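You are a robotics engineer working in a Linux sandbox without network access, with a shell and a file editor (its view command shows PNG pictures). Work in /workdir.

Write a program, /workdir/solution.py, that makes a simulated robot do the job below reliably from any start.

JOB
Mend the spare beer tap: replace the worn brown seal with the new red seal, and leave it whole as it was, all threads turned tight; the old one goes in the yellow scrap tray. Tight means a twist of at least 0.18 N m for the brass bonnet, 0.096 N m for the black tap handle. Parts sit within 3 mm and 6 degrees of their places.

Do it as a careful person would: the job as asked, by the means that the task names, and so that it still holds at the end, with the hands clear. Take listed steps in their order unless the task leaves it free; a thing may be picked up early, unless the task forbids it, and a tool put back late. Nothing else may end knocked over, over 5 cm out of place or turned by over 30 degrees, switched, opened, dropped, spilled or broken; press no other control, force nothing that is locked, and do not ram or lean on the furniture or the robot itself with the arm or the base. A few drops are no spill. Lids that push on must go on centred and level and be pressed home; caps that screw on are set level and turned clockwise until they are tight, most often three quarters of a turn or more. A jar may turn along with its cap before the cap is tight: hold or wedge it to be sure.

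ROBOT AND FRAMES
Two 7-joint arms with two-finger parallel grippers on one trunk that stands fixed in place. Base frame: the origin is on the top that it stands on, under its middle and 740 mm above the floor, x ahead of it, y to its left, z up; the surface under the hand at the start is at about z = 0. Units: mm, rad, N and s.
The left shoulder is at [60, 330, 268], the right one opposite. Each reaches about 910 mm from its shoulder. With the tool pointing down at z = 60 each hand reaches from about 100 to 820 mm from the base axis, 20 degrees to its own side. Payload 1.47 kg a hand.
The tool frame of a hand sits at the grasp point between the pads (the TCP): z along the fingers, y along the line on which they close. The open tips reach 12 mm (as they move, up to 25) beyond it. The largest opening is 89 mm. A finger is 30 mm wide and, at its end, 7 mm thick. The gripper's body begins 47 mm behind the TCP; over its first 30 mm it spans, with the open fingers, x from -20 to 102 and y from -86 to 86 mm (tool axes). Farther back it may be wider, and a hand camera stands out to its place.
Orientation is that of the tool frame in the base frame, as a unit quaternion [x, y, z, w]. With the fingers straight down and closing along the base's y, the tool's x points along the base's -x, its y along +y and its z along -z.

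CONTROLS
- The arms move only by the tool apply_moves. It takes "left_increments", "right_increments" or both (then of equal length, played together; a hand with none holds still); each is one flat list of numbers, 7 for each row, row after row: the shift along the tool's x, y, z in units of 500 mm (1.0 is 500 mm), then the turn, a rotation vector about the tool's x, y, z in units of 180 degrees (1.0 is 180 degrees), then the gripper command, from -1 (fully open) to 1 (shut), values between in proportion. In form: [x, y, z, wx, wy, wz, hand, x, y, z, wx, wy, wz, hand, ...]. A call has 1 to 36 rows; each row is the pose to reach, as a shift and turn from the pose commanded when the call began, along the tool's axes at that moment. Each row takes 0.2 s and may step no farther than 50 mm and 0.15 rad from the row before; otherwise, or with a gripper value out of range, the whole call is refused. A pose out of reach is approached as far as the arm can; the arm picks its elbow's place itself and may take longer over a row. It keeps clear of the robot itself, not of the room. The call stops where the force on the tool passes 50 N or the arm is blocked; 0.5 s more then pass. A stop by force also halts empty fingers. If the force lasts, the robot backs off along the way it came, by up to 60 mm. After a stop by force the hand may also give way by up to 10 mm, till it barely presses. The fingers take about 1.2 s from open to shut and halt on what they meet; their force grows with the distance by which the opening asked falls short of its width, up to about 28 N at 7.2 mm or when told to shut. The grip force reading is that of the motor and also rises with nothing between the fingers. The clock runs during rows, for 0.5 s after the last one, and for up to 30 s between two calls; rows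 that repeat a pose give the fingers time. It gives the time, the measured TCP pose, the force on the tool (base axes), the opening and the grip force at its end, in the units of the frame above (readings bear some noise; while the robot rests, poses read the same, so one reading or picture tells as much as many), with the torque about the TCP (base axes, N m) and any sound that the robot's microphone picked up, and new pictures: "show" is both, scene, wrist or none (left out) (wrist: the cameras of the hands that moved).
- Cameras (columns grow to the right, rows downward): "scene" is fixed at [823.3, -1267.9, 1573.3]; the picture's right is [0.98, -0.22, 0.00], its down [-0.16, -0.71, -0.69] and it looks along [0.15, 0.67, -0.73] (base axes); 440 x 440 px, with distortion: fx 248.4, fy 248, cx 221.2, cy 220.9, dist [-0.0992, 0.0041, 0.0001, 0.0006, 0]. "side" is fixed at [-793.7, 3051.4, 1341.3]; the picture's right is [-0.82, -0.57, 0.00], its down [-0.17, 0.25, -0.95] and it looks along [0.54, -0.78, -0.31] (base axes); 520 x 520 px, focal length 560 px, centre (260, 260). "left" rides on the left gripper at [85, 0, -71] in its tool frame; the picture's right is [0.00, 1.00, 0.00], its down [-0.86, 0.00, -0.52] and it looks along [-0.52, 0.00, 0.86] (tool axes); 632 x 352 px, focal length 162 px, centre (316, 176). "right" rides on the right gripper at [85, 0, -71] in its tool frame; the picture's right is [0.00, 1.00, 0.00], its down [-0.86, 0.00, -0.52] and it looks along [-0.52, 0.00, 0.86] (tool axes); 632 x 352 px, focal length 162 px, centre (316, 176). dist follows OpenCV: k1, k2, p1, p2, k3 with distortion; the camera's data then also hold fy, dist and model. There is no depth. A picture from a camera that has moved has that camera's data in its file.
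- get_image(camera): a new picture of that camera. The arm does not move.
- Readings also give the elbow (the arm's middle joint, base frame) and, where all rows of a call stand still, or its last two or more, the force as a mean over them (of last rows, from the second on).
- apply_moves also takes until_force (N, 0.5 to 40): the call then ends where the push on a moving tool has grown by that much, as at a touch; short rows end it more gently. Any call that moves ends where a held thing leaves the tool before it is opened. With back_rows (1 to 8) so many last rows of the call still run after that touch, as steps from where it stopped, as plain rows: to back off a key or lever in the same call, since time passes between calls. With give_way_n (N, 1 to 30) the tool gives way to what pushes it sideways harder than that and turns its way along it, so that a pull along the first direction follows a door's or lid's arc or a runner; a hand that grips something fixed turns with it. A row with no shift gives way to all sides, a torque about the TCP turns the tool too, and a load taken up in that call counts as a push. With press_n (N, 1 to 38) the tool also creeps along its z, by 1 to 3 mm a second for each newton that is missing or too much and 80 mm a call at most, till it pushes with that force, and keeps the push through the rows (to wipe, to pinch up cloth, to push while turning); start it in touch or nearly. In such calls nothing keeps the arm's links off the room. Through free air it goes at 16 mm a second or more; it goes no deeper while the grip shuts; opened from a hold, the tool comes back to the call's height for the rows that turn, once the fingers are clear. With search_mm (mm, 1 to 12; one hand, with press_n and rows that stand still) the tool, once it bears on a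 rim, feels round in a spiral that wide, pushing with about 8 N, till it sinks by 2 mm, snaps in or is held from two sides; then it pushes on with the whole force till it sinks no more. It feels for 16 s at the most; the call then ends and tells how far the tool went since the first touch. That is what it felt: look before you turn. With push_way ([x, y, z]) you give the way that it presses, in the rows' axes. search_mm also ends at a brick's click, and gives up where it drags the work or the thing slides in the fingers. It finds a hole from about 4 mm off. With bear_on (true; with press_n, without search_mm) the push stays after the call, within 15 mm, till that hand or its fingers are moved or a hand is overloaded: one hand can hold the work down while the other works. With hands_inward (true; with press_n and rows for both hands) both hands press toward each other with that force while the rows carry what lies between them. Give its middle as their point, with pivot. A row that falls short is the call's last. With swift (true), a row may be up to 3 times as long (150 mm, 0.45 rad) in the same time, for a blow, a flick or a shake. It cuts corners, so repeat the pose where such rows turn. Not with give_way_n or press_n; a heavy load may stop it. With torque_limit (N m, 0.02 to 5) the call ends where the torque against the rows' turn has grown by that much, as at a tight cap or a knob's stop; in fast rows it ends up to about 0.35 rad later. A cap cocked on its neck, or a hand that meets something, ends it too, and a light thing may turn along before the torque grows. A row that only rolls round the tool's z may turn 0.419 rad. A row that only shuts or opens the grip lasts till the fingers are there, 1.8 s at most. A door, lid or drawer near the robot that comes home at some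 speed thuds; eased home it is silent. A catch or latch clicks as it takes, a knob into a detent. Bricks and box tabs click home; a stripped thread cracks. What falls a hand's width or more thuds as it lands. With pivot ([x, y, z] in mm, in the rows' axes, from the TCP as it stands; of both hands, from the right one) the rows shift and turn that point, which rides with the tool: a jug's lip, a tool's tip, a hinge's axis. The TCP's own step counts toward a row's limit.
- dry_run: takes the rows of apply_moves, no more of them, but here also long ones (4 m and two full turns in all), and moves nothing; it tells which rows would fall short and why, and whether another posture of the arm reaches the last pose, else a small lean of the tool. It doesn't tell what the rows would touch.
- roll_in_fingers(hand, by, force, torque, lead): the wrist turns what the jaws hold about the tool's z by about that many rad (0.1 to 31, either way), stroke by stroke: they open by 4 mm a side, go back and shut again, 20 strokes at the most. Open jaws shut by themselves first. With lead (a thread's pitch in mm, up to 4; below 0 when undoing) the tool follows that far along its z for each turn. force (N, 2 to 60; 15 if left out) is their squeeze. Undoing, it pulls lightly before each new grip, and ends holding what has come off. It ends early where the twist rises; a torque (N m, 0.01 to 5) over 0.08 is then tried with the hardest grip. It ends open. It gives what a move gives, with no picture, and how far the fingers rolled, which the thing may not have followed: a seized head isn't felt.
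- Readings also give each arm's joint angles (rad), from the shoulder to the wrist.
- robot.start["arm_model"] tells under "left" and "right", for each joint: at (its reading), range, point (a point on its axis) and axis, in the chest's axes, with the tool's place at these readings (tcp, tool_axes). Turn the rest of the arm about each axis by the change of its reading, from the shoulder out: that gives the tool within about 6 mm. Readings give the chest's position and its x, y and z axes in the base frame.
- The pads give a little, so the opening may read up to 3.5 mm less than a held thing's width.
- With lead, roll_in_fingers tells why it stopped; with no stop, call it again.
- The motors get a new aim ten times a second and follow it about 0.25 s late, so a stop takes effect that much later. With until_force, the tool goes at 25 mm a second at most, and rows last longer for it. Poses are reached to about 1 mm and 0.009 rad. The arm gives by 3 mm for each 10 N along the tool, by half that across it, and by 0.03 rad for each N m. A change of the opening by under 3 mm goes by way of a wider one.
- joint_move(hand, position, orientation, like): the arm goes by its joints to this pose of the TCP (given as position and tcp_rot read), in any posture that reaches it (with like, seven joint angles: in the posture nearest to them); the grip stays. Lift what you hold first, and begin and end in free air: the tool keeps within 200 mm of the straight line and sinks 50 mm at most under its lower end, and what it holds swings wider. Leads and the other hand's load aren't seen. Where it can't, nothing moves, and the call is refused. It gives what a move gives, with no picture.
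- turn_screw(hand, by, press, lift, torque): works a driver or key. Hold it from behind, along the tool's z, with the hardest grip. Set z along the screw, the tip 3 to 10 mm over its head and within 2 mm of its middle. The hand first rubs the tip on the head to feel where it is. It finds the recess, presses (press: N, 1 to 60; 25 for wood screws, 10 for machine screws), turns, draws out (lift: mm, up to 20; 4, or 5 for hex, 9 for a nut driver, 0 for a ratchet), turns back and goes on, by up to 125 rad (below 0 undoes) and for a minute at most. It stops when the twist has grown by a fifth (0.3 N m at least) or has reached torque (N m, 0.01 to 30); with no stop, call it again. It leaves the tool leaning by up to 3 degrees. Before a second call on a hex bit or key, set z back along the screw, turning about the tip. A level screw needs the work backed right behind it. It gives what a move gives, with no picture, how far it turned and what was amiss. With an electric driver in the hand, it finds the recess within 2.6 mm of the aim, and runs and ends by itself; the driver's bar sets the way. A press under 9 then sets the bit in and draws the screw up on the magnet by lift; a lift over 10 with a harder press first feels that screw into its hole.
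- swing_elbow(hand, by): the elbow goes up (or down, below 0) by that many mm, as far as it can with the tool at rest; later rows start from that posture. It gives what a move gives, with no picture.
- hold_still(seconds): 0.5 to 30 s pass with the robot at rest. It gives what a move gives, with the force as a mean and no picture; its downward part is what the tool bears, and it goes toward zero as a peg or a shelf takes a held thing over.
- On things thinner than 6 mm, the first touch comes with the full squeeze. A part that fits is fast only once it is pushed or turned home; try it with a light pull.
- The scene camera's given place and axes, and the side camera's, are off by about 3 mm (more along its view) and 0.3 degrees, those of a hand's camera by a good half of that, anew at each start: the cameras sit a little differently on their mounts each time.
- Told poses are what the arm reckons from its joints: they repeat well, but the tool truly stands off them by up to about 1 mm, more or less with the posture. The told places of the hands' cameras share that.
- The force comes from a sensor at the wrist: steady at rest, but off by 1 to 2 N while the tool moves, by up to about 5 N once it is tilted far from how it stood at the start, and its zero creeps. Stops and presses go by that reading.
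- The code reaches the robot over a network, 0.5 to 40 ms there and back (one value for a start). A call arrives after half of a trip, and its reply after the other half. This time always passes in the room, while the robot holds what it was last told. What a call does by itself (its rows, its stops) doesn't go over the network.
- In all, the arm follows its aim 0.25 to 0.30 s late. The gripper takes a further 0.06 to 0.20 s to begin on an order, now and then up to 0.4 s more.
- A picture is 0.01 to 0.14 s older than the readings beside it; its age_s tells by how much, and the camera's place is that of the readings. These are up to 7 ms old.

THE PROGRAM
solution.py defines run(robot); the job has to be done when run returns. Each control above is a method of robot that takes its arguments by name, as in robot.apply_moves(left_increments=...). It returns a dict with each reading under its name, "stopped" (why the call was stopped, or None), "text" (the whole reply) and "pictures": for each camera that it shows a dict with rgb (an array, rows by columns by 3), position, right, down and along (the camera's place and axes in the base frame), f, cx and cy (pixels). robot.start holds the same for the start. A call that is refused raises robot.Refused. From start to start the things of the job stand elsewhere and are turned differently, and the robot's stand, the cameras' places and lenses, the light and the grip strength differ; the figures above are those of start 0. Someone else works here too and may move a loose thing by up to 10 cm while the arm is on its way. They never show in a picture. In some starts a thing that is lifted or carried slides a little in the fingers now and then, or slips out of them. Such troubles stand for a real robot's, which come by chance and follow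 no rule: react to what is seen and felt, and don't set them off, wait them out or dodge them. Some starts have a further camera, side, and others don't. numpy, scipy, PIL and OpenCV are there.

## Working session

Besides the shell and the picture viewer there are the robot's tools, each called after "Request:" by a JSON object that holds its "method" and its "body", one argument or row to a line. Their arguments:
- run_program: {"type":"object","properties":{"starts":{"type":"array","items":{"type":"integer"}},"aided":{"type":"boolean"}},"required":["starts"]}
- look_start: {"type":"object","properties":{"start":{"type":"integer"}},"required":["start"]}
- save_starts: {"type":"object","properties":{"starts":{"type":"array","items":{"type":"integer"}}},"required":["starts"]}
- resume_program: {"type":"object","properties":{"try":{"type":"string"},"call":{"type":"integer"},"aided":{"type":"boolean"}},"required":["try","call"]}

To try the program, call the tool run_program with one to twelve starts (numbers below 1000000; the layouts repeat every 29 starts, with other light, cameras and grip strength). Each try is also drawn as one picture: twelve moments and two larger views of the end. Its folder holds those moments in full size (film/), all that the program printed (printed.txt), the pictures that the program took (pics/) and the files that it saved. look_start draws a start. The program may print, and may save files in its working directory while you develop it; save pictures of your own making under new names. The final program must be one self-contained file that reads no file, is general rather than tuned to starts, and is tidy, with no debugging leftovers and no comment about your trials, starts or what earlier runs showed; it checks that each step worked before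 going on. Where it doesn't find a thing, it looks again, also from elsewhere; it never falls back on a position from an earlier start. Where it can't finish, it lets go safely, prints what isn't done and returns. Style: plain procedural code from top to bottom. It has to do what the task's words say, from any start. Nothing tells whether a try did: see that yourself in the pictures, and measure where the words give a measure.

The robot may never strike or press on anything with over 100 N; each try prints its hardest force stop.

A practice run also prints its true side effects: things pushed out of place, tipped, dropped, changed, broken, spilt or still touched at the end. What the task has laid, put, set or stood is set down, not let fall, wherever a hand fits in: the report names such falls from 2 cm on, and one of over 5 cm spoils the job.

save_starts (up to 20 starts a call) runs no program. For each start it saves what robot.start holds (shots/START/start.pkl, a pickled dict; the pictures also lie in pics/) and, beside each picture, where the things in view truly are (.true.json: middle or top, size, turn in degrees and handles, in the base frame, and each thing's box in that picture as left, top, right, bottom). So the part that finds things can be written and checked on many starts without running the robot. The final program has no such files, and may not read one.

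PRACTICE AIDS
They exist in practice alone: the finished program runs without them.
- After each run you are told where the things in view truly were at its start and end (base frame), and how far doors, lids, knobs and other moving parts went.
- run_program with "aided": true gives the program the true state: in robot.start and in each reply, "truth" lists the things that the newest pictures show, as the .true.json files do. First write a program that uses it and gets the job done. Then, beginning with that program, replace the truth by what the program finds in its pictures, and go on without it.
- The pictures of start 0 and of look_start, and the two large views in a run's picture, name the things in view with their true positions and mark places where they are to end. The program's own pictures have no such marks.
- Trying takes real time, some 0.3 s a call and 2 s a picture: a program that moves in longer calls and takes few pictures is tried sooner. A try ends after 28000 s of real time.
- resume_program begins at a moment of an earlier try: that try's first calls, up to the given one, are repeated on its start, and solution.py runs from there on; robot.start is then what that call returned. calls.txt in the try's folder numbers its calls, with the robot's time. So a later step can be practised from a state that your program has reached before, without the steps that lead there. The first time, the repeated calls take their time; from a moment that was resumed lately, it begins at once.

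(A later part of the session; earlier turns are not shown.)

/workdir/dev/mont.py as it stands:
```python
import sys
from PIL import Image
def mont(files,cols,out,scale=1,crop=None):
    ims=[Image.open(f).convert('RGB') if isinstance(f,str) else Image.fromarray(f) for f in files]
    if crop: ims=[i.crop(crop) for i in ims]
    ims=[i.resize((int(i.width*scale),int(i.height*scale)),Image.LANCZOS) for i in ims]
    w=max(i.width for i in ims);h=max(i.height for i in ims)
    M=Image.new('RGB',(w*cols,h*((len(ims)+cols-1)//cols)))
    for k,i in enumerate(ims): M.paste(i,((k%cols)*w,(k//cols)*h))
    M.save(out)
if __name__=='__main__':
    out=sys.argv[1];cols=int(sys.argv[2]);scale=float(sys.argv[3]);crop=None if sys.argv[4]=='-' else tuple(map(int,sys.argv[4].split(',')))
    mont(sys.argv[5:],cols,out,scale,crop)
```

View /workdir/view/a.png

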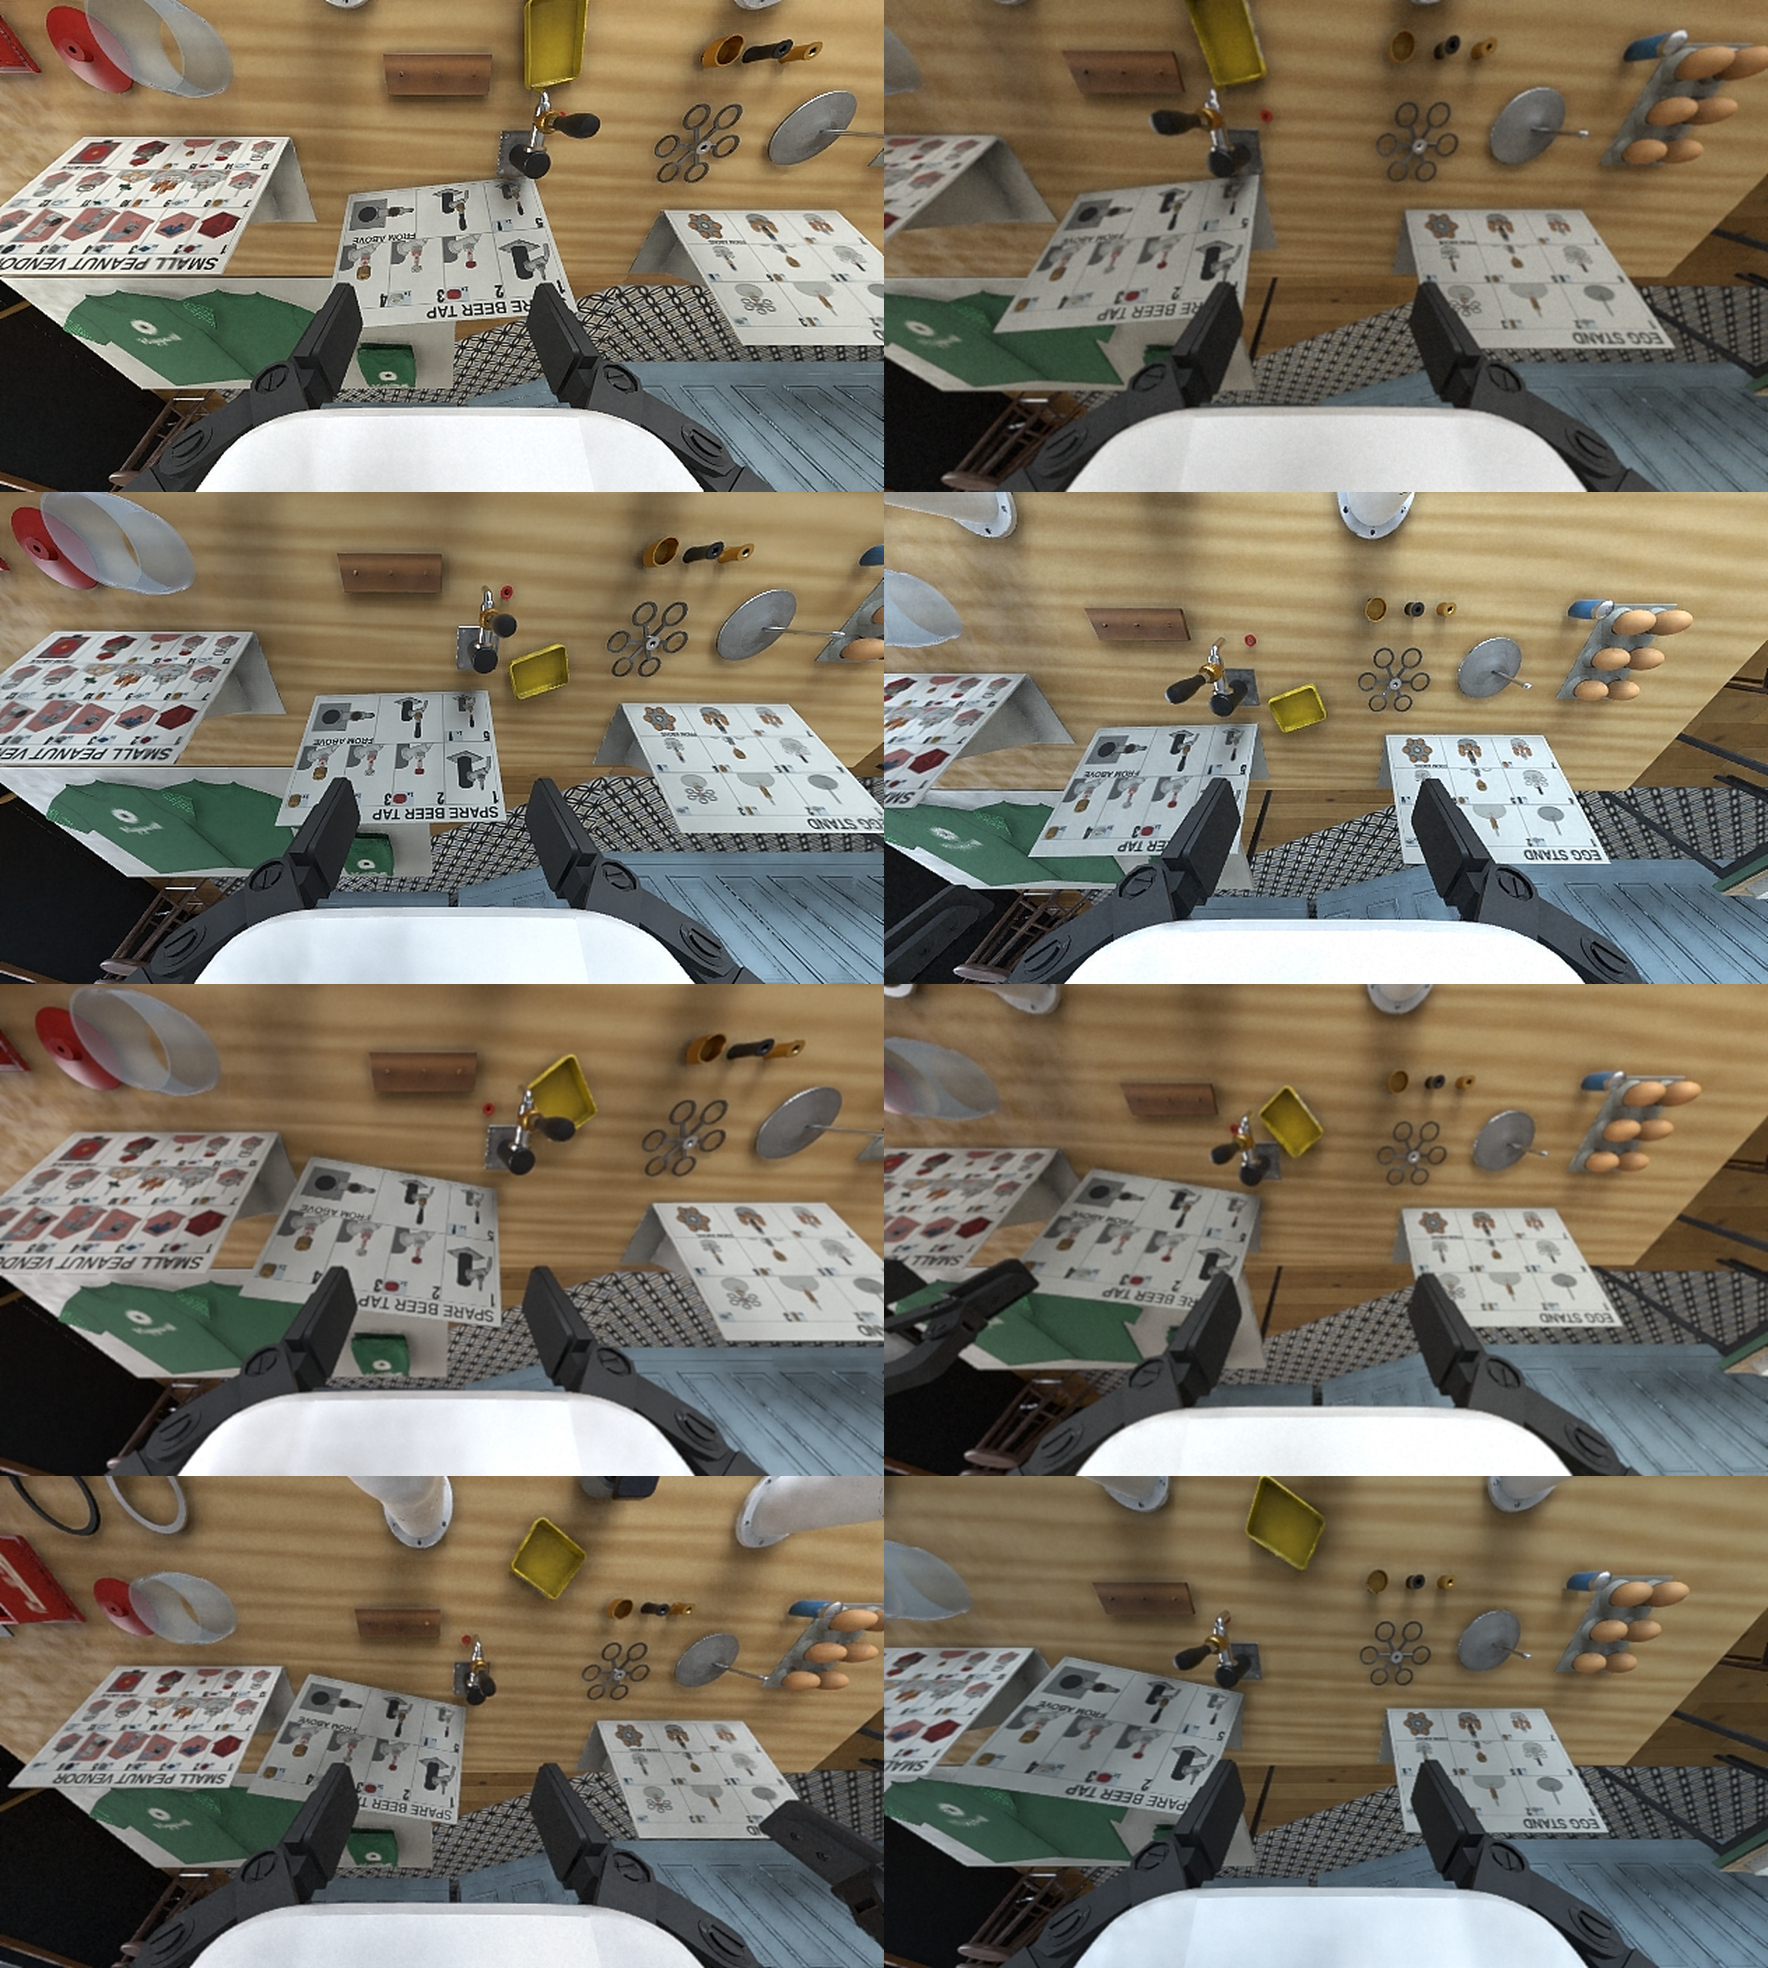

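```bash
cd /workdir && cat > dev/lib.py <<'E'
import numpy as np, cv2, pickle
from scipy.spatial.transform import Rotation as Rot
from PIL import Image
S={'r':None,'last':None,'grip':{'left':-1.0,'right':-1.0},'n':0}
DOWN=Rot.from_quat([0,1,0,0])
def init(robot):
    S['r']=robot;S['last']=robot.start
def pose(h):
    l=S['last'];return np.array(l[h+'_position'],float),Rot.from_quat(l[h+'_tcp_rot'])
def ori(yaw=0,pitch=0):
    return Rot.from_euler('z',yaw,degrees=True)*Rot.from_euler('y',-pitch,degrees=True)*DOWN
def gcmd(w): return float(np.clip(1-2*w/88.7,-1,1))
def rep(h,tag=''):
    l=S['last'];p,R=pose(h)
    print(tag,h,'t',l['time'],'p',p,'e',np.round((R*DOWN.inv()).as_euler('xyz',degrees=True),2),'F',l[h+'_wrist_force'],'M',l[h+'_moment'],'op',l[h+'_opening'],l[h+'_finger_force'],'j7',l[h+'_joint angles'][6],'stop',l['stopped'])
    ex=[x for x in l['text'].split('\n') if not x.startswith(('time','left_','right_','chest'))]
    if ex: print('      >>',ex)
def call(name,**k):
    r=getattr(S['r'],name)(**k);S['n']+=1
    if 'left_position' in r: S['last']=r
    return r
def move(h,p=None,R=None,w=None,step=45,astep=0.14,hold=0,**k):
    p0,R0=pose(h)
    if p is None:p=p0
    if R is None:R=R0
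    if w is not None:S['grip'][h]=gcmd(w)
    d=R0.inv().apply(np.array(p,float)-p0);rv=(R0.inv()*R).as_rotvec()
    n=int(max(1,np.ceil(np.linalg.norm(d)/step),np.ceil(np.linalg.norm(rv)/astep)))
    n=min(n,36-hold)
    rows=[]
    for i in list(range(1,n+1))+[n]*hold:
        rows+=list(d*i/n/500)+list(rv*i/n/np.pi)+[S['grip'][h]]
    return call('apply_moves',**{h+'_increments':[float(x) for x in rows]},**k)
def snap(h,name):
    r=call('get_image',camera=h);p=r['pictures'][h]
    pickle.dump(p,open(name+'.pkl','wb'));Image.fromarray(p['rgb']).save(name+'.png')
    return r
E
cat > dev/e1.py <<'E'
def run(robot):
    init(robot)
    print(robot.start.get('truth'))
    h='right'
    move('left',[300,250,400]);rep('left')
    move(h,[330,-330,330],ori(0,45));rep(h);snap(h,'leaf0')
    for i,(y,z) in enumerate([(-230,270),(-330,270),(-430,270),(-430,190),(-330,190),(-240,190)]):
        move(h,[440 if z>200 else 410,y,z],ori(0,45));rep(h);snap(h,f'leaf{i+1}')
    move(h,[260,-285,130],ori(0,0));rep(h);r=snap(h,'peg0');print(r['text'],r.get('truth'))
    move(h,[220,-285,80],ori(0,30));rep(h);snap(h,'peg1')
    move(h,[240,-285,300],ori(0,0));rep(h)
    move(h,[330,-110,300],ori(0,0));rep(h);r=snap(h,'tap0');print(r.get('truth'))
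    move(h,[330,-110,220],ori(0,0));rep(h);r=snap(h,'tap1');print(r.get('truth'))
    move(h,[330,-110,300],ori(0,0))
    move(h,[330,-220,300],ori(90,0));rep(h);r=snap(h,'tap2')
    move(h,[330,-170,150],ori(90,35));rep(h);r=snap(h,'tap3');print(r.get('truth'))
    move(h,[330,-220,300],ori(90,0));rep(h)
E
cat dev/lib.py dev/e1.py > solution.py
```

```text
(no output)
```

Request:
{"method": "run_program", "body": {
  "starts": [24],
  "aided": true
}}

```text
start 24: the program ran to its end; ended at 28 s after 30 calls; force stops 0; side effects: none; picture: runs/003_start24/film.png
truly, at the start (base frame, mm): new red seal middle [446.0, 2.0, 4.0], turned -149.0 degrees; brass bonnet middle [330.0, -110.0, 114.0], turned -90.0 degrees; black tap handle middle [330.0, -110.0, 186.0], turned -90.0 degrees; scrap tray top [167.0, -42.0, 4.0], turned -71.0 degrees; brass salt holder middle [230.0, 195.0, 18.0], turned -90.0 degrees; yellow scrap tray middle [167.0, -42.0, 13.0], turned -71.0 degrees; peg board middle [260.0, -285.0, 10.0], turned -90.0 degrees; beer tap leaflet middle [558.0, -359.0, 133.0], turned -90.0 degrees; long black stem middle [230.0, 270.0, 23.0], turned -90.0 degrees; egg carrier middle [380.0, 260.0, 9.0], turned -90.0 degrees
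truly, at the end (base frame, mm): new red seal middle [446.0, 2.0, 4.0], turned -149.0 degrees; brass bonnet middle [330.0, -110.0, 114.0], turned -90.0 degrees; black tap handle middle [330.0, -110.0, 186.0], turned -90.0 degrees; scrap tray top [167.0, -42.0, 4.0], turned -71.0 degrees; peg board middle [260.0, -285.0, 10.0], turned -90.0 degrees; beer tap leaflet middle [558.0, -359.0, 133.0], turned -90.0 degrees; yellow scrap tray middle [167.0, -42.0, 13.0], turned -71.0 degrees; long black stem middle [230.0, 270.0, 23.0], turned -90.0 degrees; brass salt holder middle [230.0, 195.0, 18.0], turned -90.0 degrees; short brass stem middle [230.0, 335.0, 17.0], turned -90.0 degrees; egg carrier middle [380.0, 260.0, 9.0], turned -90.0 degrees
'size': [169.0, 152.0, 18.0], 'yaw': -90.0, 'tilt': 0, 'foot_top_z': [0.0, 18.0]}]
 right t 25.9 p [ 330.2 -220.   300. ] e [-0.49  0.   90.16] F [-0.3, 0.4, 0.1] M [-0.05, -0.05, 0.0] op 88.7 0.1 j7 -3.063 stop None
      >> ["right joints allow a turn about the tool's z of: [6.283, -0.175]", 'head pan, tilt: [-0.274, 1.11]']
 right t 27.0 p [ 328.9 -202.8  250.5] e [  0.17 -11.2   89.9 ] F [-0.1, 0.8, -0.5] M [-0.1, -0.02, 0.01] op 88.7 0.1 j7 -3.058 stop None
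      >> ['right hand out of reach, approached as far as the arm can: row 2 (row 2: joint 2, 7 at its end (1 is at the shoulder); short by 11.0 mm and 0.035 rad)', "right joints allow a turn about the tool's z of: [6.283, 0.0]", 'head pan, tilt: [-0.274, 1.11]']
[{'name': 'new red seal', 'centre': [446.0, 2.0, 4.0], 'size': [22.0, 22.0, 8.0], 'yaw': -149.0, 'tilt': 0, 'foot_top_z': [0.0, 8.0]}, {'name': 'brass bonnet', 'centre': [330.0, -110.0, 114.0], 'size': [34.0, 34.0, 27.0], 'yaw': -90.0, 'tilt': 0, 'foot_top_z': [101.0, 128.0]}, {'name': 'black tap handle', 'centre': [330.0, -110.0, 186.0], 'size': [27.0, 27.0, 96.0], 'yaw': -90.0, 'tilt': 0, 'foot_top_z': [138.0, 234.0]}, {'name': 'scrap tray', 'top': [167.0, -42.0, 4.0], 'size': [114.0, 84.0], 'yaw': -71.0}, {'name': 'peg board', 'centre': [260.0, -285.0, 10.0], 'size': [190.0, 60.0, 19.0], 'yaw': -90.0, 'tilt': 0, 'foot_top_z': [0.0, 19.0]}, {'name': 'beer tap leaflet', 'centre': [558.0, -359.0, 133.0], 'size': [420.0, 193.0, 265.0], 'yaw': -90.0, 'tilt': 0, 'foot_top_z': [0.0, 265.0]}, {'name': 'yellow scrap tray', 'centre': [167.0, -42.0, 13.0], 'size': [120.0, 90.0, 26.0], 'yaw': -71.0, 'tilt': 0, 'foot_top_z': [0.0, 26.0]}, {'name': 'long black stem', 'centre': [230.0, 270.0, 23.0], 'size': [23.0, 23.0, 46.0], 'yaw': -90.0, 'tilt': 0, 'foot_top_z': [0.0, 46.0]}, {'name': 'brass salt holder', 'centre': [230.0, 195.0, 18.0], 'size': [41.0, 41.0, 36.0], 'yaw': -90.0, 'tilt': 0, 'foot_top_z': [0.0, 36.0]}, {'name': 'short brass stem', 'centre': [230.0, 335.0, 17.0], 'size': [23.0, 23.0, 34.0], 'yaw': -90.0, 'tilt': 0, 'foot_top_z': [0.0, 34.0]}, {'name': 'egg carrier', 'centre': [380.0, 260.0, 9.0], 'size': [169.0, 152.0, 18.0], 'yaw': -90.0, 'tilt': 0, 'foot_top_z': [0.0, 18.0]}]
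 right t 28.2 p [ 330.2 -220.6  300.5] e [-2.400e-01 -8.000e-02  8.984e+01] F [-0.3, 0.3, -0.2] M [-0.05, -0.04, 0.01] op 88.7 0.1 j7 -3.004 stop None
      >> ["right joints allow a turn about the tool's z of: [6.283, -0.175]", 'head pan, tilt: [-0.274, 1.11]']
```

```bash
cd /workdir && ls runs/003_start24 runs/003_start24/*/ && grep -v "^\[{" runs/003_start24/printed.txt | cut -c1-260 | head -60; cat runs/003_start24/calls.txt | cut -c1-200| head -5; python3 - <<'E'
from PIL import Image
import sys
sys.path.insert(0,'dev')
from mont import mont
import numpy as np
d='runs/003_start24/'
mont([np.array(Image.open(d+f'leaf{i}.png').rotate(180)) for i in (1,2,3,6,5,4)],2,'view/a.png',1.8,(110,60,520,352))
E
```

```text
runs/003_start24:
calls.txt
film
film.png
leaf0.pkl
leaf0.png
leaf1.pkl
leaf1.png
leaf2.pkl
leaf2.png
leaf3.pkl
leaf3.png
leaf4.pkl
leaf4.png
leaf5.pkl
leaf5.png
leaf6.pkl
leaf6.png
peg0.pkl
peg0.png
peg1.pkl
peg1.png
pics
printed.txt
solution.py
tap0.pkl
tap0.png
tap1.pkl
tap1.png
tap2.pkl
tap2.png
tap3.pkl
tap3.png

runs/003_start24/film/:
00_0s.png
01_6s.png
02_6s.png
03_11s.png
04_11s.png
05_16s.png
06_16s.png
07_22s.png
08_22s.png
09_27s.png
10_27s.png
11_28s.png

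runs/003_start24/pics/:
000_left.json
000_left.png
000_right.json
000_right.png
000_scene.json
000_scene.png
000_side.json
000_side.png
003_right.json
003_right.png
006_right.json
006_right.png
008_right.json
008_right.png
010_right.json
010_right.png
013_right.json
013_right.png
015_right.json
015_right.png
017_right.json
017_right.png
019_right.json
019_right.png
022_right.json
022_right.png
025_right.json
025_right.png
028_right.json
028_right.png
031_right.json
031_right.png
034_right.json
034_right.png
 left t 2.4 p [300.1 250.  399.5] e [0.   0.   0.11] F [0.1, 0.0, -0.2] M [0.0, 0.01, 0.0] op 88.7 0.1 j7 -2.705 stop None
      >> ["left joints allow a turn about the tool's z of: [1.92, -6.283]", 'head pan, tilt: [-0.274, 1.11]']
 right t 4.1 p [ 329.8 -330.3  330. ] e [ 2.400e-01 -4.492e+01  3.000e-02] F [-0.4, 0.7, 0.0] M [-0.08, -0.05, -0.1] op 88.7 0.0 j7 -2.396 stop None
      >> ["right joints allow a turn about the tool's z of: [6.283, -0.873]", 'head pan, tilt: [-0.274, 1.11]']
 right t 5.6 p [ 440.3 -230.1  270.2] e [-2.400e-01 -4.492e+01 -3.000e-02] F [-0.5, 1.0, 0.1] M [-0.11, -0.06, -0.12] op 88.7 0.1 j7 -1.871 stop None
      >> ["right joints allow a turn about the tool's z of: [6.283, -1.222]", 'head pan, tilt: [-0.274, 1.11]']
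 right t 6.8 p [ 440.  -330.5  269.8] e [  0.09 -45.03   0.09] F [-0.4, 0.7, -0.1] M [-0.08, -0.07, -0.1] op 88.7 0.1 j7 -2.224 stop None
      >> ["right joints allow a turn about the tool's z of: [6.283, -0.873]", 'head pan, tilt: [-0.274, 1.11]']
 right t 8.9 p [ 440.1 -429.1  270.9] e [  0.   -45.13   0.  ] F [-0.6, 0.8, 0.1] M [-0.1, -0.07, -0.11] op 88.7 0.1 j7 -2.573 stop None
      >> ["right joints allow a turn about the tool's z of: [6.283, -0.524]", 'head pan, tilt: [-0.274, 1.11]']
 right t 10.8 p [ 410.1 -430.8  189.3] e [ -0.15 -45.13   0.06] F [-0.5, 0.7, 0.0] M [-0.08, -0.06, -0.09] op 88.7 0.1 j7 -2.595 stop None
      >> ["right joints allow a turn about the tool's z of: [5.585, -0.349]", 'head pan, tilt: [-0.274, 1.11]']
 right t 12.0 p [ 410.8 -329.4  190.6] e [-2.400e-01 -4.513e+01 -3.000e-02] F [-0.2, 0.9, 0.1] M [-0.1, -0.03, -0.11] op 88.7 0.0 j7 -2.133 stop None
      >> ["right joints allow a turn about the tool's z of: [5.236, -0.873]", 'head pan, tilt: [-0.274, 1.11]']
 right t 13.1 p [ 409.8 -239.9  191. ] e [  0.06 -44.77  -0.15] F [-0.1, 1.0, 0.1] M [-0.11, -0.02, -0.12] op 88.7 0.1 j7 -1.707 stop None
      >> ["right joints allow a turn about the tool's z of: [4.887, -1.222]", 'head pan, tilt: [-0.274, 1.11]']
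 right t 15.0 p [ 259.2 -285.   128.6] e [ 0.34 -0.12  0.34] F [-0.1, 0.6, -0.2] M [-0.07, -0.01, 0.0] op 88.7 0.1 j7 -2.206 stop None
      >> ["right joints allow a turn about the tool's z of: [6.283, -1.222]", 'head pan, tilt: [-0.274, 1.11]']
taken [{'name': 'new red seal', 'centre': [446.0, 2.0, 4.0], 'size': [22.0, 22.0, 8.0], 'yaw': -149.0, 'tilt': 0, 'foot_top_z': [0.0, 8.0]}, {'name': 'brass bonnet', 'centre': [330.0, -110.0, 114.0], 'size': [34.0, 34.0, 27.0], 'yaw': -90.0, 'tilt': 0, 'foot_t
 right t 16.3 p [ 245.7 -286.2  111.3] e [  0.23 -11.25  -0.02] F [0.0, 0.1, 0.2] M [-0.03, 0.0, -0.02] op 88.7 0.1 j7 -2.037 stop None
      >> ['right hand out of reach, approached as far as the arm can: row 2 (row 2: joint 2, 4 at its end (1 is at the shoulder); short by 8.0 mm and 0.07 rad)', "right joints allow a turn about the tool's z of: [5.061, -1.047]", 'head pan, tilt: [-0.274, 1.11
 right t 17.5 p [ 243.7 -285.2  172.6] e [-0.01 -7.57  0.12] F [0.1, 0.5, -0.1] M [-0.08, 0.0, -0.01] op 88.7 0.0 j7 -1.965 stop None
      >> ["right hand out of reach, approached as far as the arm can: row 2 (row 2: the arm would meet the robot's body; short by 14.0 mm and 0.017 rad)", "right joints allow a turn about the tool's z of: [6.109, 0.0]", 'head pan, tilt: [-0.274, 1.11]']
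 right t 20.1 p [ 329.4 -110.2  299.2] e [-0.23 -0.11 -0.11] F [-0.2, 0.4, 0.0] M [-0.06, -0.04, 0.0] op 88.7 0.1 j7 -1.77 stop None
      >> ["right joints allow a turn about the tool's z of: [5.585, -1.92]", 'head pan, tilt: [-0.274, 1.11]']
 right t 21.9 p [ 330.1 -109.   220.5] e [0.11 0.23 0.  ] F [0.0, 0.4, 0.1] M [-0.05, 0.0, 0.0] op 88.7 0.1 j7 -1.744 stop None
      >> ["right joints allow a turn about the tool's z of: [5.411, -1.571]", 'head pan, tilt: [-0.274, 1.11]']
 right t 25.9 p [ 330.2 -220.   300. ] e [-0.49  0.   90.16] F [-0.3, 0.4, 0.1] M [-0.05, -0.05, 0.0] op 88.7 0.1 j7 -3.063 stop None
      >> ["right joints allow a turn about the tool's z of: [6.283, -0.175]", 'head pan, tilt: [-0.274, 1.11]']
 right t 27.0 p [ 328.9 -202.8  250.5] e [  0.17 -11.2   89.9 ] F [-0.1, 0.8, -0.5] M [-0.1, -0.02, 0.01] op 88.7 0.1 j7 -3.058 stop None
      >> ['right hand out of reach, approached as far as the arm can: row 2 (row 2: joint 2, 7 at its end (1 is at the shoulder); short by 11.0 mm and 0.035 rad)', "right joints allow a turn about the tool's z of: [6.283, 0.0]", 'head pan, tilt: [-0.274, 1.11]
 right t 28.2 p [ 330.2 -220.6  300.5] e [-2.400e-01 -8.000e-02  8.984e+01] F [-0.3, 0.3, -0.2] M [-0.05, -0.04, 0.01] op 88.7 0.1 j7 -3.004 stop None
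      >> ["right joints allow a turn about the tool's z of: [6.283, -0.175]", 'head pan, tilt: [-0.274, 1.11]']
1 2.4 s apply_moves
2 4.1 s apply_moves
3 4.1 s get_image
4 5.6 s apply_moves
5 5.6 s get_image
```

View /workdir/view/a.png

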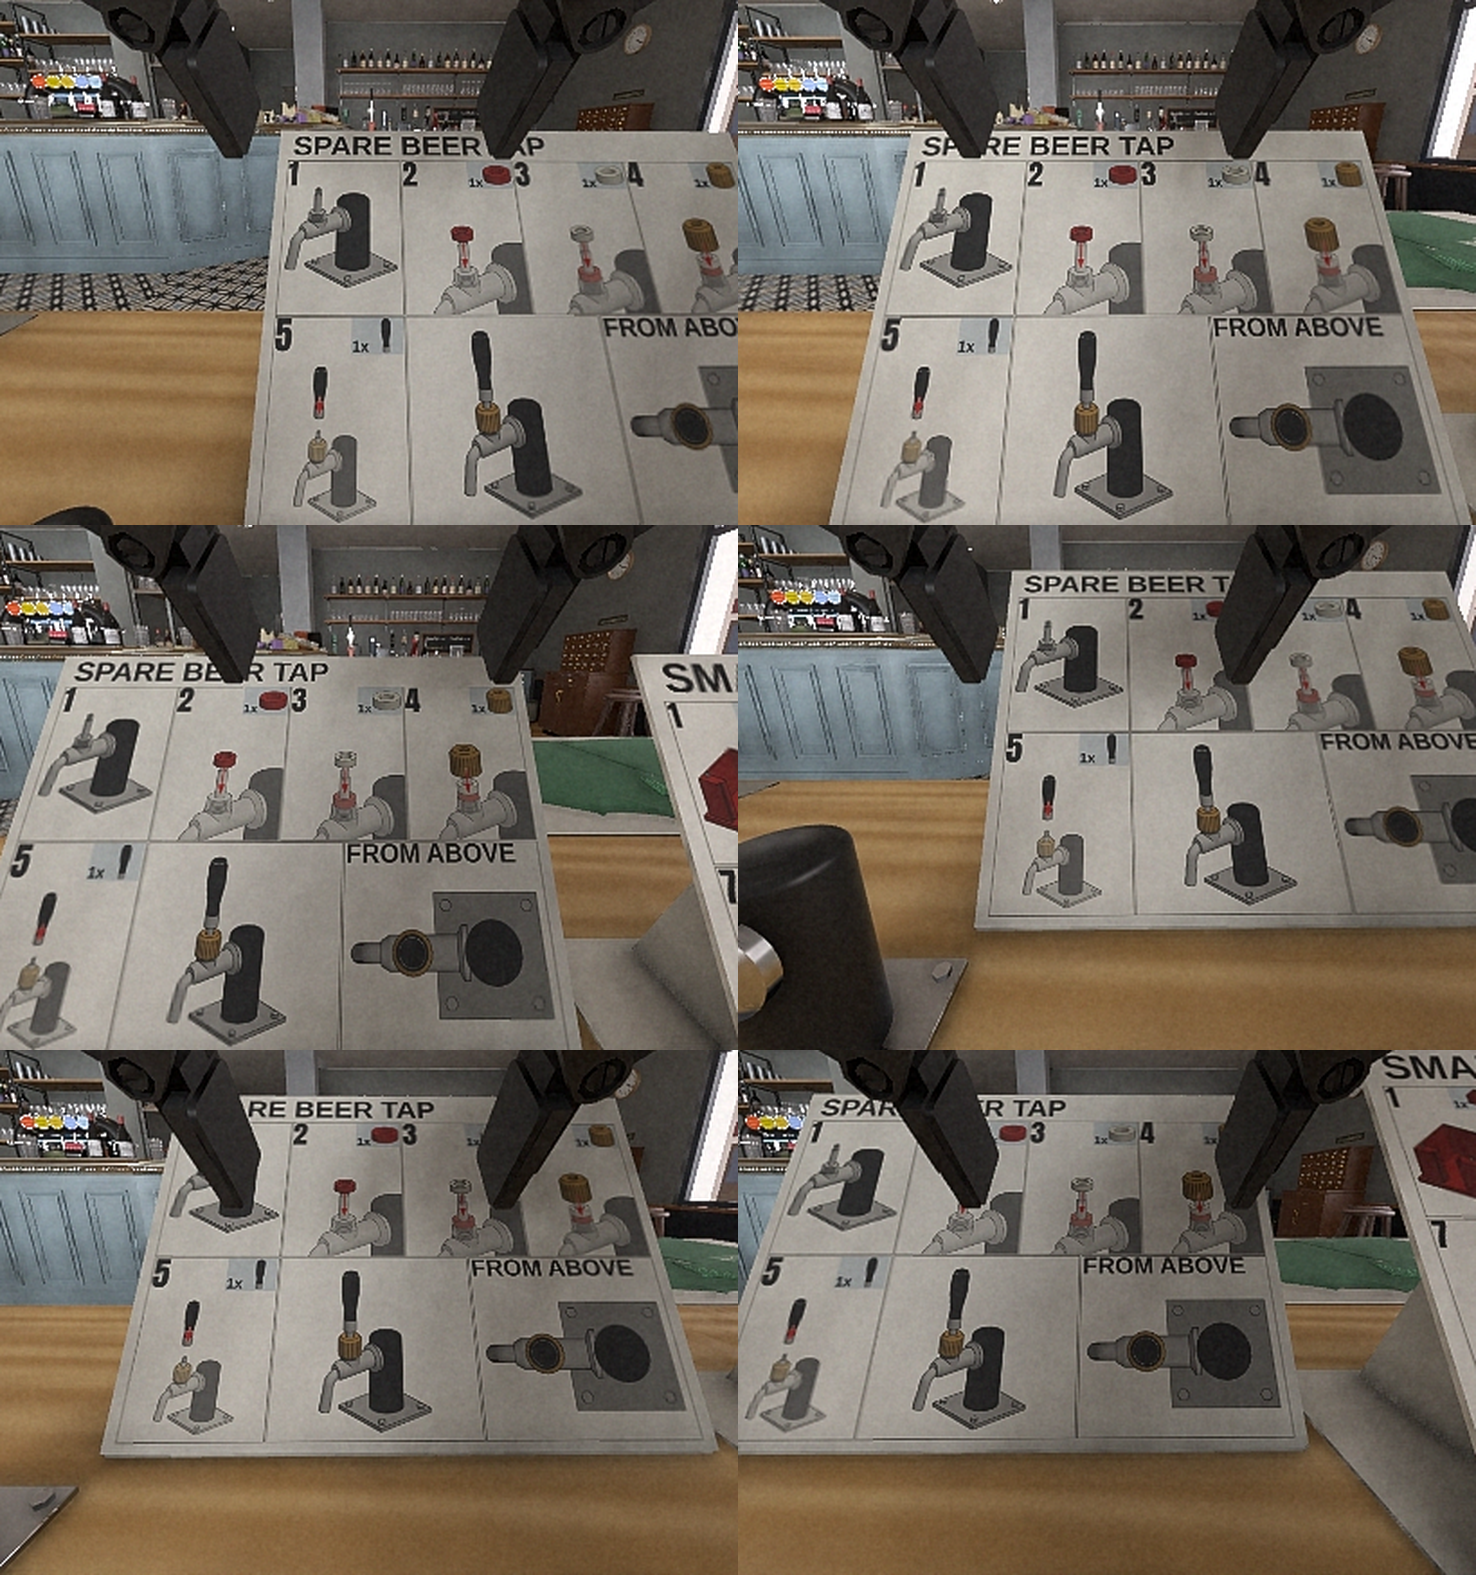

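```bash
cd /workdir && d=runs/003_start24; python3 dev/mont.py view/a.png 2 2 150,20,480,280 $d/{peg0,peg1,tap0,tap1,tap2,tap3}.png
```

```text
(no output)
```

View /workdir/view/a.png

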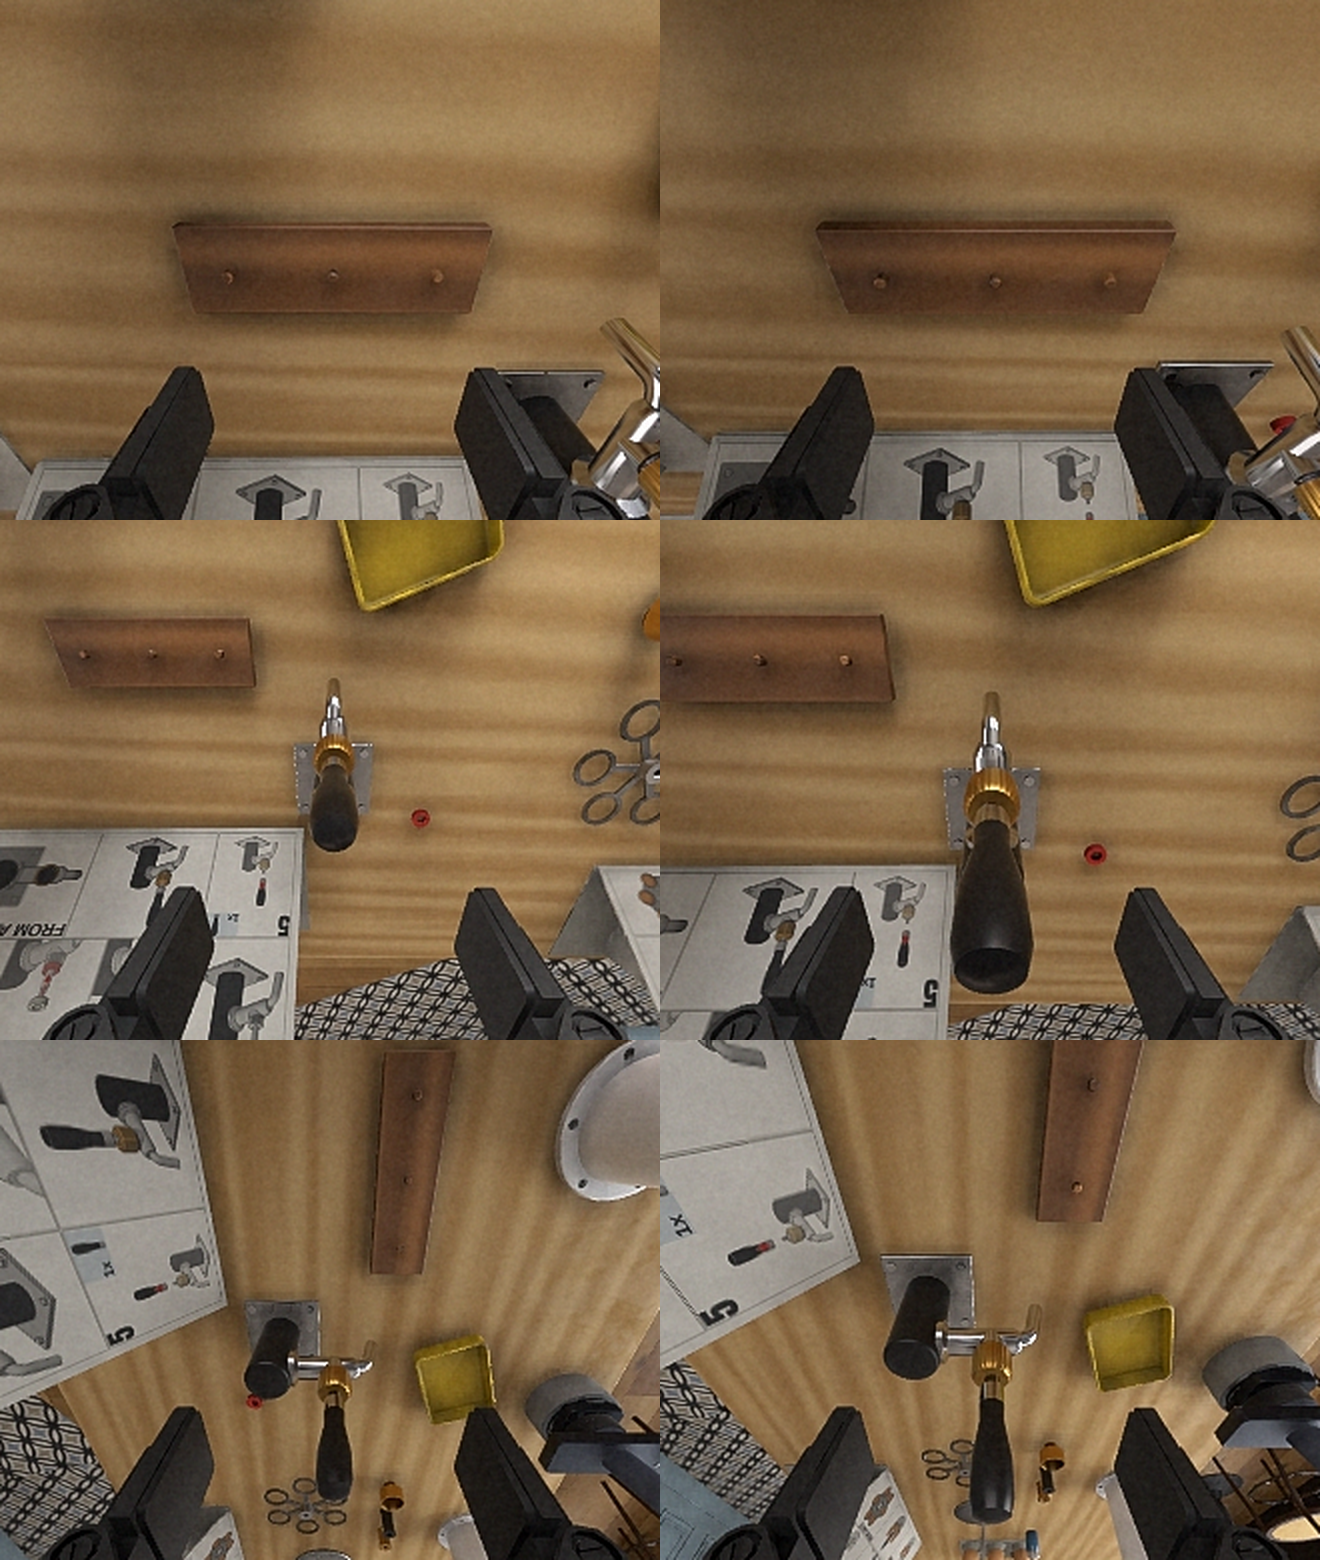

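```bash
cd /workdir && cat >> dev/lib.py <<'E'
def tr(r,names=('seal','bonnet','handle','washer','ring')):
    for t in r.get('truth') or []:
        if any(n in t['name'] for n in names): print('     T',t['name'],t.get('centre'),t['size'],'yaw',t['yaw'],'tilt',t.get('tilt'),t.get('foot_top_z'),{k:v for k,v in t.items() if k not in('name','centre','size','yaw','tilt','foot_top_z','box')})
E
sed -i "s/('time','left_','right_','chest')/('time','left_','right_','chest','head pan')/" dev/lib.py
cat > dev/e2.py <<'E'
def run(robot):
    init(robot)
    h='right'
    move('left',[330,120,330],ori(-90,0));rep('left')
    move('left',[330,40,150],ori(-90,45));rep('left')
    move('left',[330,-50,150],ori(-90,55));rep('left');snap('left','side0')
    move('left',[330,80,150],ori(-90,55));rep('left')
    move(h,[330,-110,300],ori(-45,0),w=50);rep(h)
    move(h,[330,-110,218],ori(-45,0));rep(h)
    move(h,[330,-110,218],ori(-45,0));rep(h)
    move(h,w=0);rep(h);tr(snap('left','side1'))
    for i in range(8):
        r=call('roll_in_fingers',hand=h,by=-1.5,force=25,lead=-1.5);rep(h,'roll');tr(snap('left',f'r{i}'))
        if r[h+'_opening']<28:break
E
cat dev/lib.py dev/e2.py > solution.py
```

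```text
(no output)
```

Request:
{"method": "run_program", "body": {
  "starts": [24],
  "aided": true
}}

```text
start 24: the program ran to its end; ended at 150 s after 26 calls; force stops 0; side effects: none; picture: runs/004_start24/film.png
truly, at the start (base frame, mm): new red seal middle [446.0, 2.0, 4.0], turned -149.0 degrees; brass bonnet middle [330.0, -110.0, 114.0], turned -90.0 degrees; black tap handle middle [330.0, -110.0, 186.0], turned -90.0 degrees; scrap tray top [167.0, -42.0, 4.0], turned -71.0 degrees; brass salt holder middle [230.0, 195.0, 18.0], turned -90.0 degrees; yellow scrap tray middle [167.0, -42.0, 13.0], turned -71.0 degrees; peg board middle [260.0, -285.0, 10.0], turned -90.0 degrees; beer tap leaflet middle [558.0, -359.0, 133.0], turned -90.0 degrees; long black stem middle [230.0, 270.0, 23.0], turned -90.0 degrees; egg carrier middle [380.0, 260.0, 9.0], turned -90.0 degrees
truly, at the end (base frame, mm): new red seal middle [446.0, 2.0, 4.0], turned -149.0 degrees; brass bonnet middle [330.0, -110.0, 114.0], turned -90.0 degrees; black tap handle middle [330.0, -110.0, 189.0], turned -120.0 degrees; scrap tray top [167.0, -42.0, 4.0], turned -71.0 degrees; brass salt holder middle [230.0, 195.0, 18.0], turned -90.0 degrees; yellow scrap tray middle [167.0, -42.0, 13.0], turned -71.0 degrees; peg board middle [260.0, -285.0, 10.0], turned -90.0 degrees; egg carrier middle [380.0, 260.0, 9.0], turned -90.0 degrees; long black stem middle [230.0, 270.0, 23.0], turned -90.0 degrees; short brass stem middle [230.0, 335.0, 17.0], turned -90.0 degrees; beer tap leaflet middle [558.0, -359.0, 133.0], turned -90.0 degrees
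01', 'strokes: 2']
     T new red seal [446.0, 2.0, 4.0] [22.0, 22.0, 8.0] yaw -149.0 tilt 0 [0.0, 8.0] {}
     T brass bonnet [330.0, -110.0, 114.0] [34.0, 34.0, 27.0] yaw -90.0 tilt 0 [101.0, 128.0] {}
     T black tap handle [330.0, -110.0, 187.0] [27.0, 27.0, 96.0] yaw -104.0 tilt 0 [139.0, 235.0] {}
roll right t 98.5 p [ 329.1 -110.1  219. ] e [-0.55 -0.35 24.6 ] F [0.3, 0.5, 0.0] M [-0.06, 0.05, 0.0] op 40.3 0.0 j7 -2.496 stop None
      >> ['hardest press of base, trunk or arm so far: 49 N', 'stops so far: 3', 'fingers rolled: -1.501', 'strokes: 2']
     T new red seal [446.0, 2.0, 4.0] [22.0, 22.0, 8.0] yaw -149.0 tilt 0 [0.0, 8.0] {}
     T brass bonnet [330.0, -110.0, 114.0] [34.0, 34.0, 27.0] yaw -90.0 tilt 0 [101.0, 128.0] {}
     T black tap handle [330.0, -110.0, 188.0] [27.0, 27.0, 96.0] yaw -18.0 tilt 0 [140.0, 236.0] {}
roll right t 113.6 p [ 329.5 -109.6  219.5] e [-6.200e-01  4.000e-02  5.057e+01] F [0.3, 0.4, 0.2] M [-0.06, 0.05, 0.0] op 39.7 0.0 j7 -2.793 stop None
      >> ['hardest press of base, trunk or arm so far: 49 N', 'stops so far: 3', 'fingers rolled: -1.501', 'strokes: 2']
     T new red seal [446.0, 2.0, 4.0] [22.0, 22.0, 8.0] yaw -149.0 tilt 0 [0.0, 8.0] {}
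     T brass bonnet [330.0, -110.0, 114.0] [34.0, 34.0, 27.0] yaw -90.0 tilt 0 [101.0, 128.0] {}
     T black tap handle [330.0, -110.0, 188.0] [27.0, 27.0, 96.0] yaw 68.0 tilt 0 [140.0, 236.0] {}
roll right t 135.0 p [ 329.  -109.9  219.3] e [-0.34 -0.76 16.44] F [0.4, 0.3, -0.4] M [-0.03, 0.07, -0.01] op 40.3 0.1 j7 -2.356 stop None
      >> ['hardest press of base, trunk or arm so far: 49 N', 'stops so far: 3', 'fingers rolled: -1.501', 'strokes: 2']
     T new red seal [446.0, 2.0, 4.0] [22.0, 22.0, 8.0] yaw -149.0 tilt 0 [0.0, 8.0] {}
     T brass bonnet [330.0, -110.0, 114.0] [34.0, 34.0, 27.0] yaw -90.0 tilt 0 [101.0, 128.0] {}
     T black tap handle [330.0, -110.0, 188.0] [27.0, 27.0, 96.0] yaw 154.0 tilt 0 [140.0, 236.0] {}
roll right t 149.7 p [ 329.1 -110.1  219.6] e [-0.25 -0.64 42.45] F [0.6, 0.3, -0.4] M [-0.03, 0.09, 0.0] op 39.7 0.1 j7 -2.782 stop None
      >> ['hardest press of base, trunk or arm so far: 49 N', 'stops so far: 3', 'fingers rolled: -1.501', 'strokes: 2']
     T new red seal [446.0, 2.0, 4.0] [22.0, 22.0, 8.0] yaw -149.0 tilt 0 [0.0, 8.0] {}
     T brass bonnet [330.0, -110.0, 114.0] [34.0, 34.0, 27.0] yaw -90.0 tilt 0 [101.0, 128.0] {}
     T black tap handle [330.0, -110.0, 189.0] [27.0, 27.0, 96.0] yaw -120.0 tilt 0 [141.0, 237.0] {}
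```

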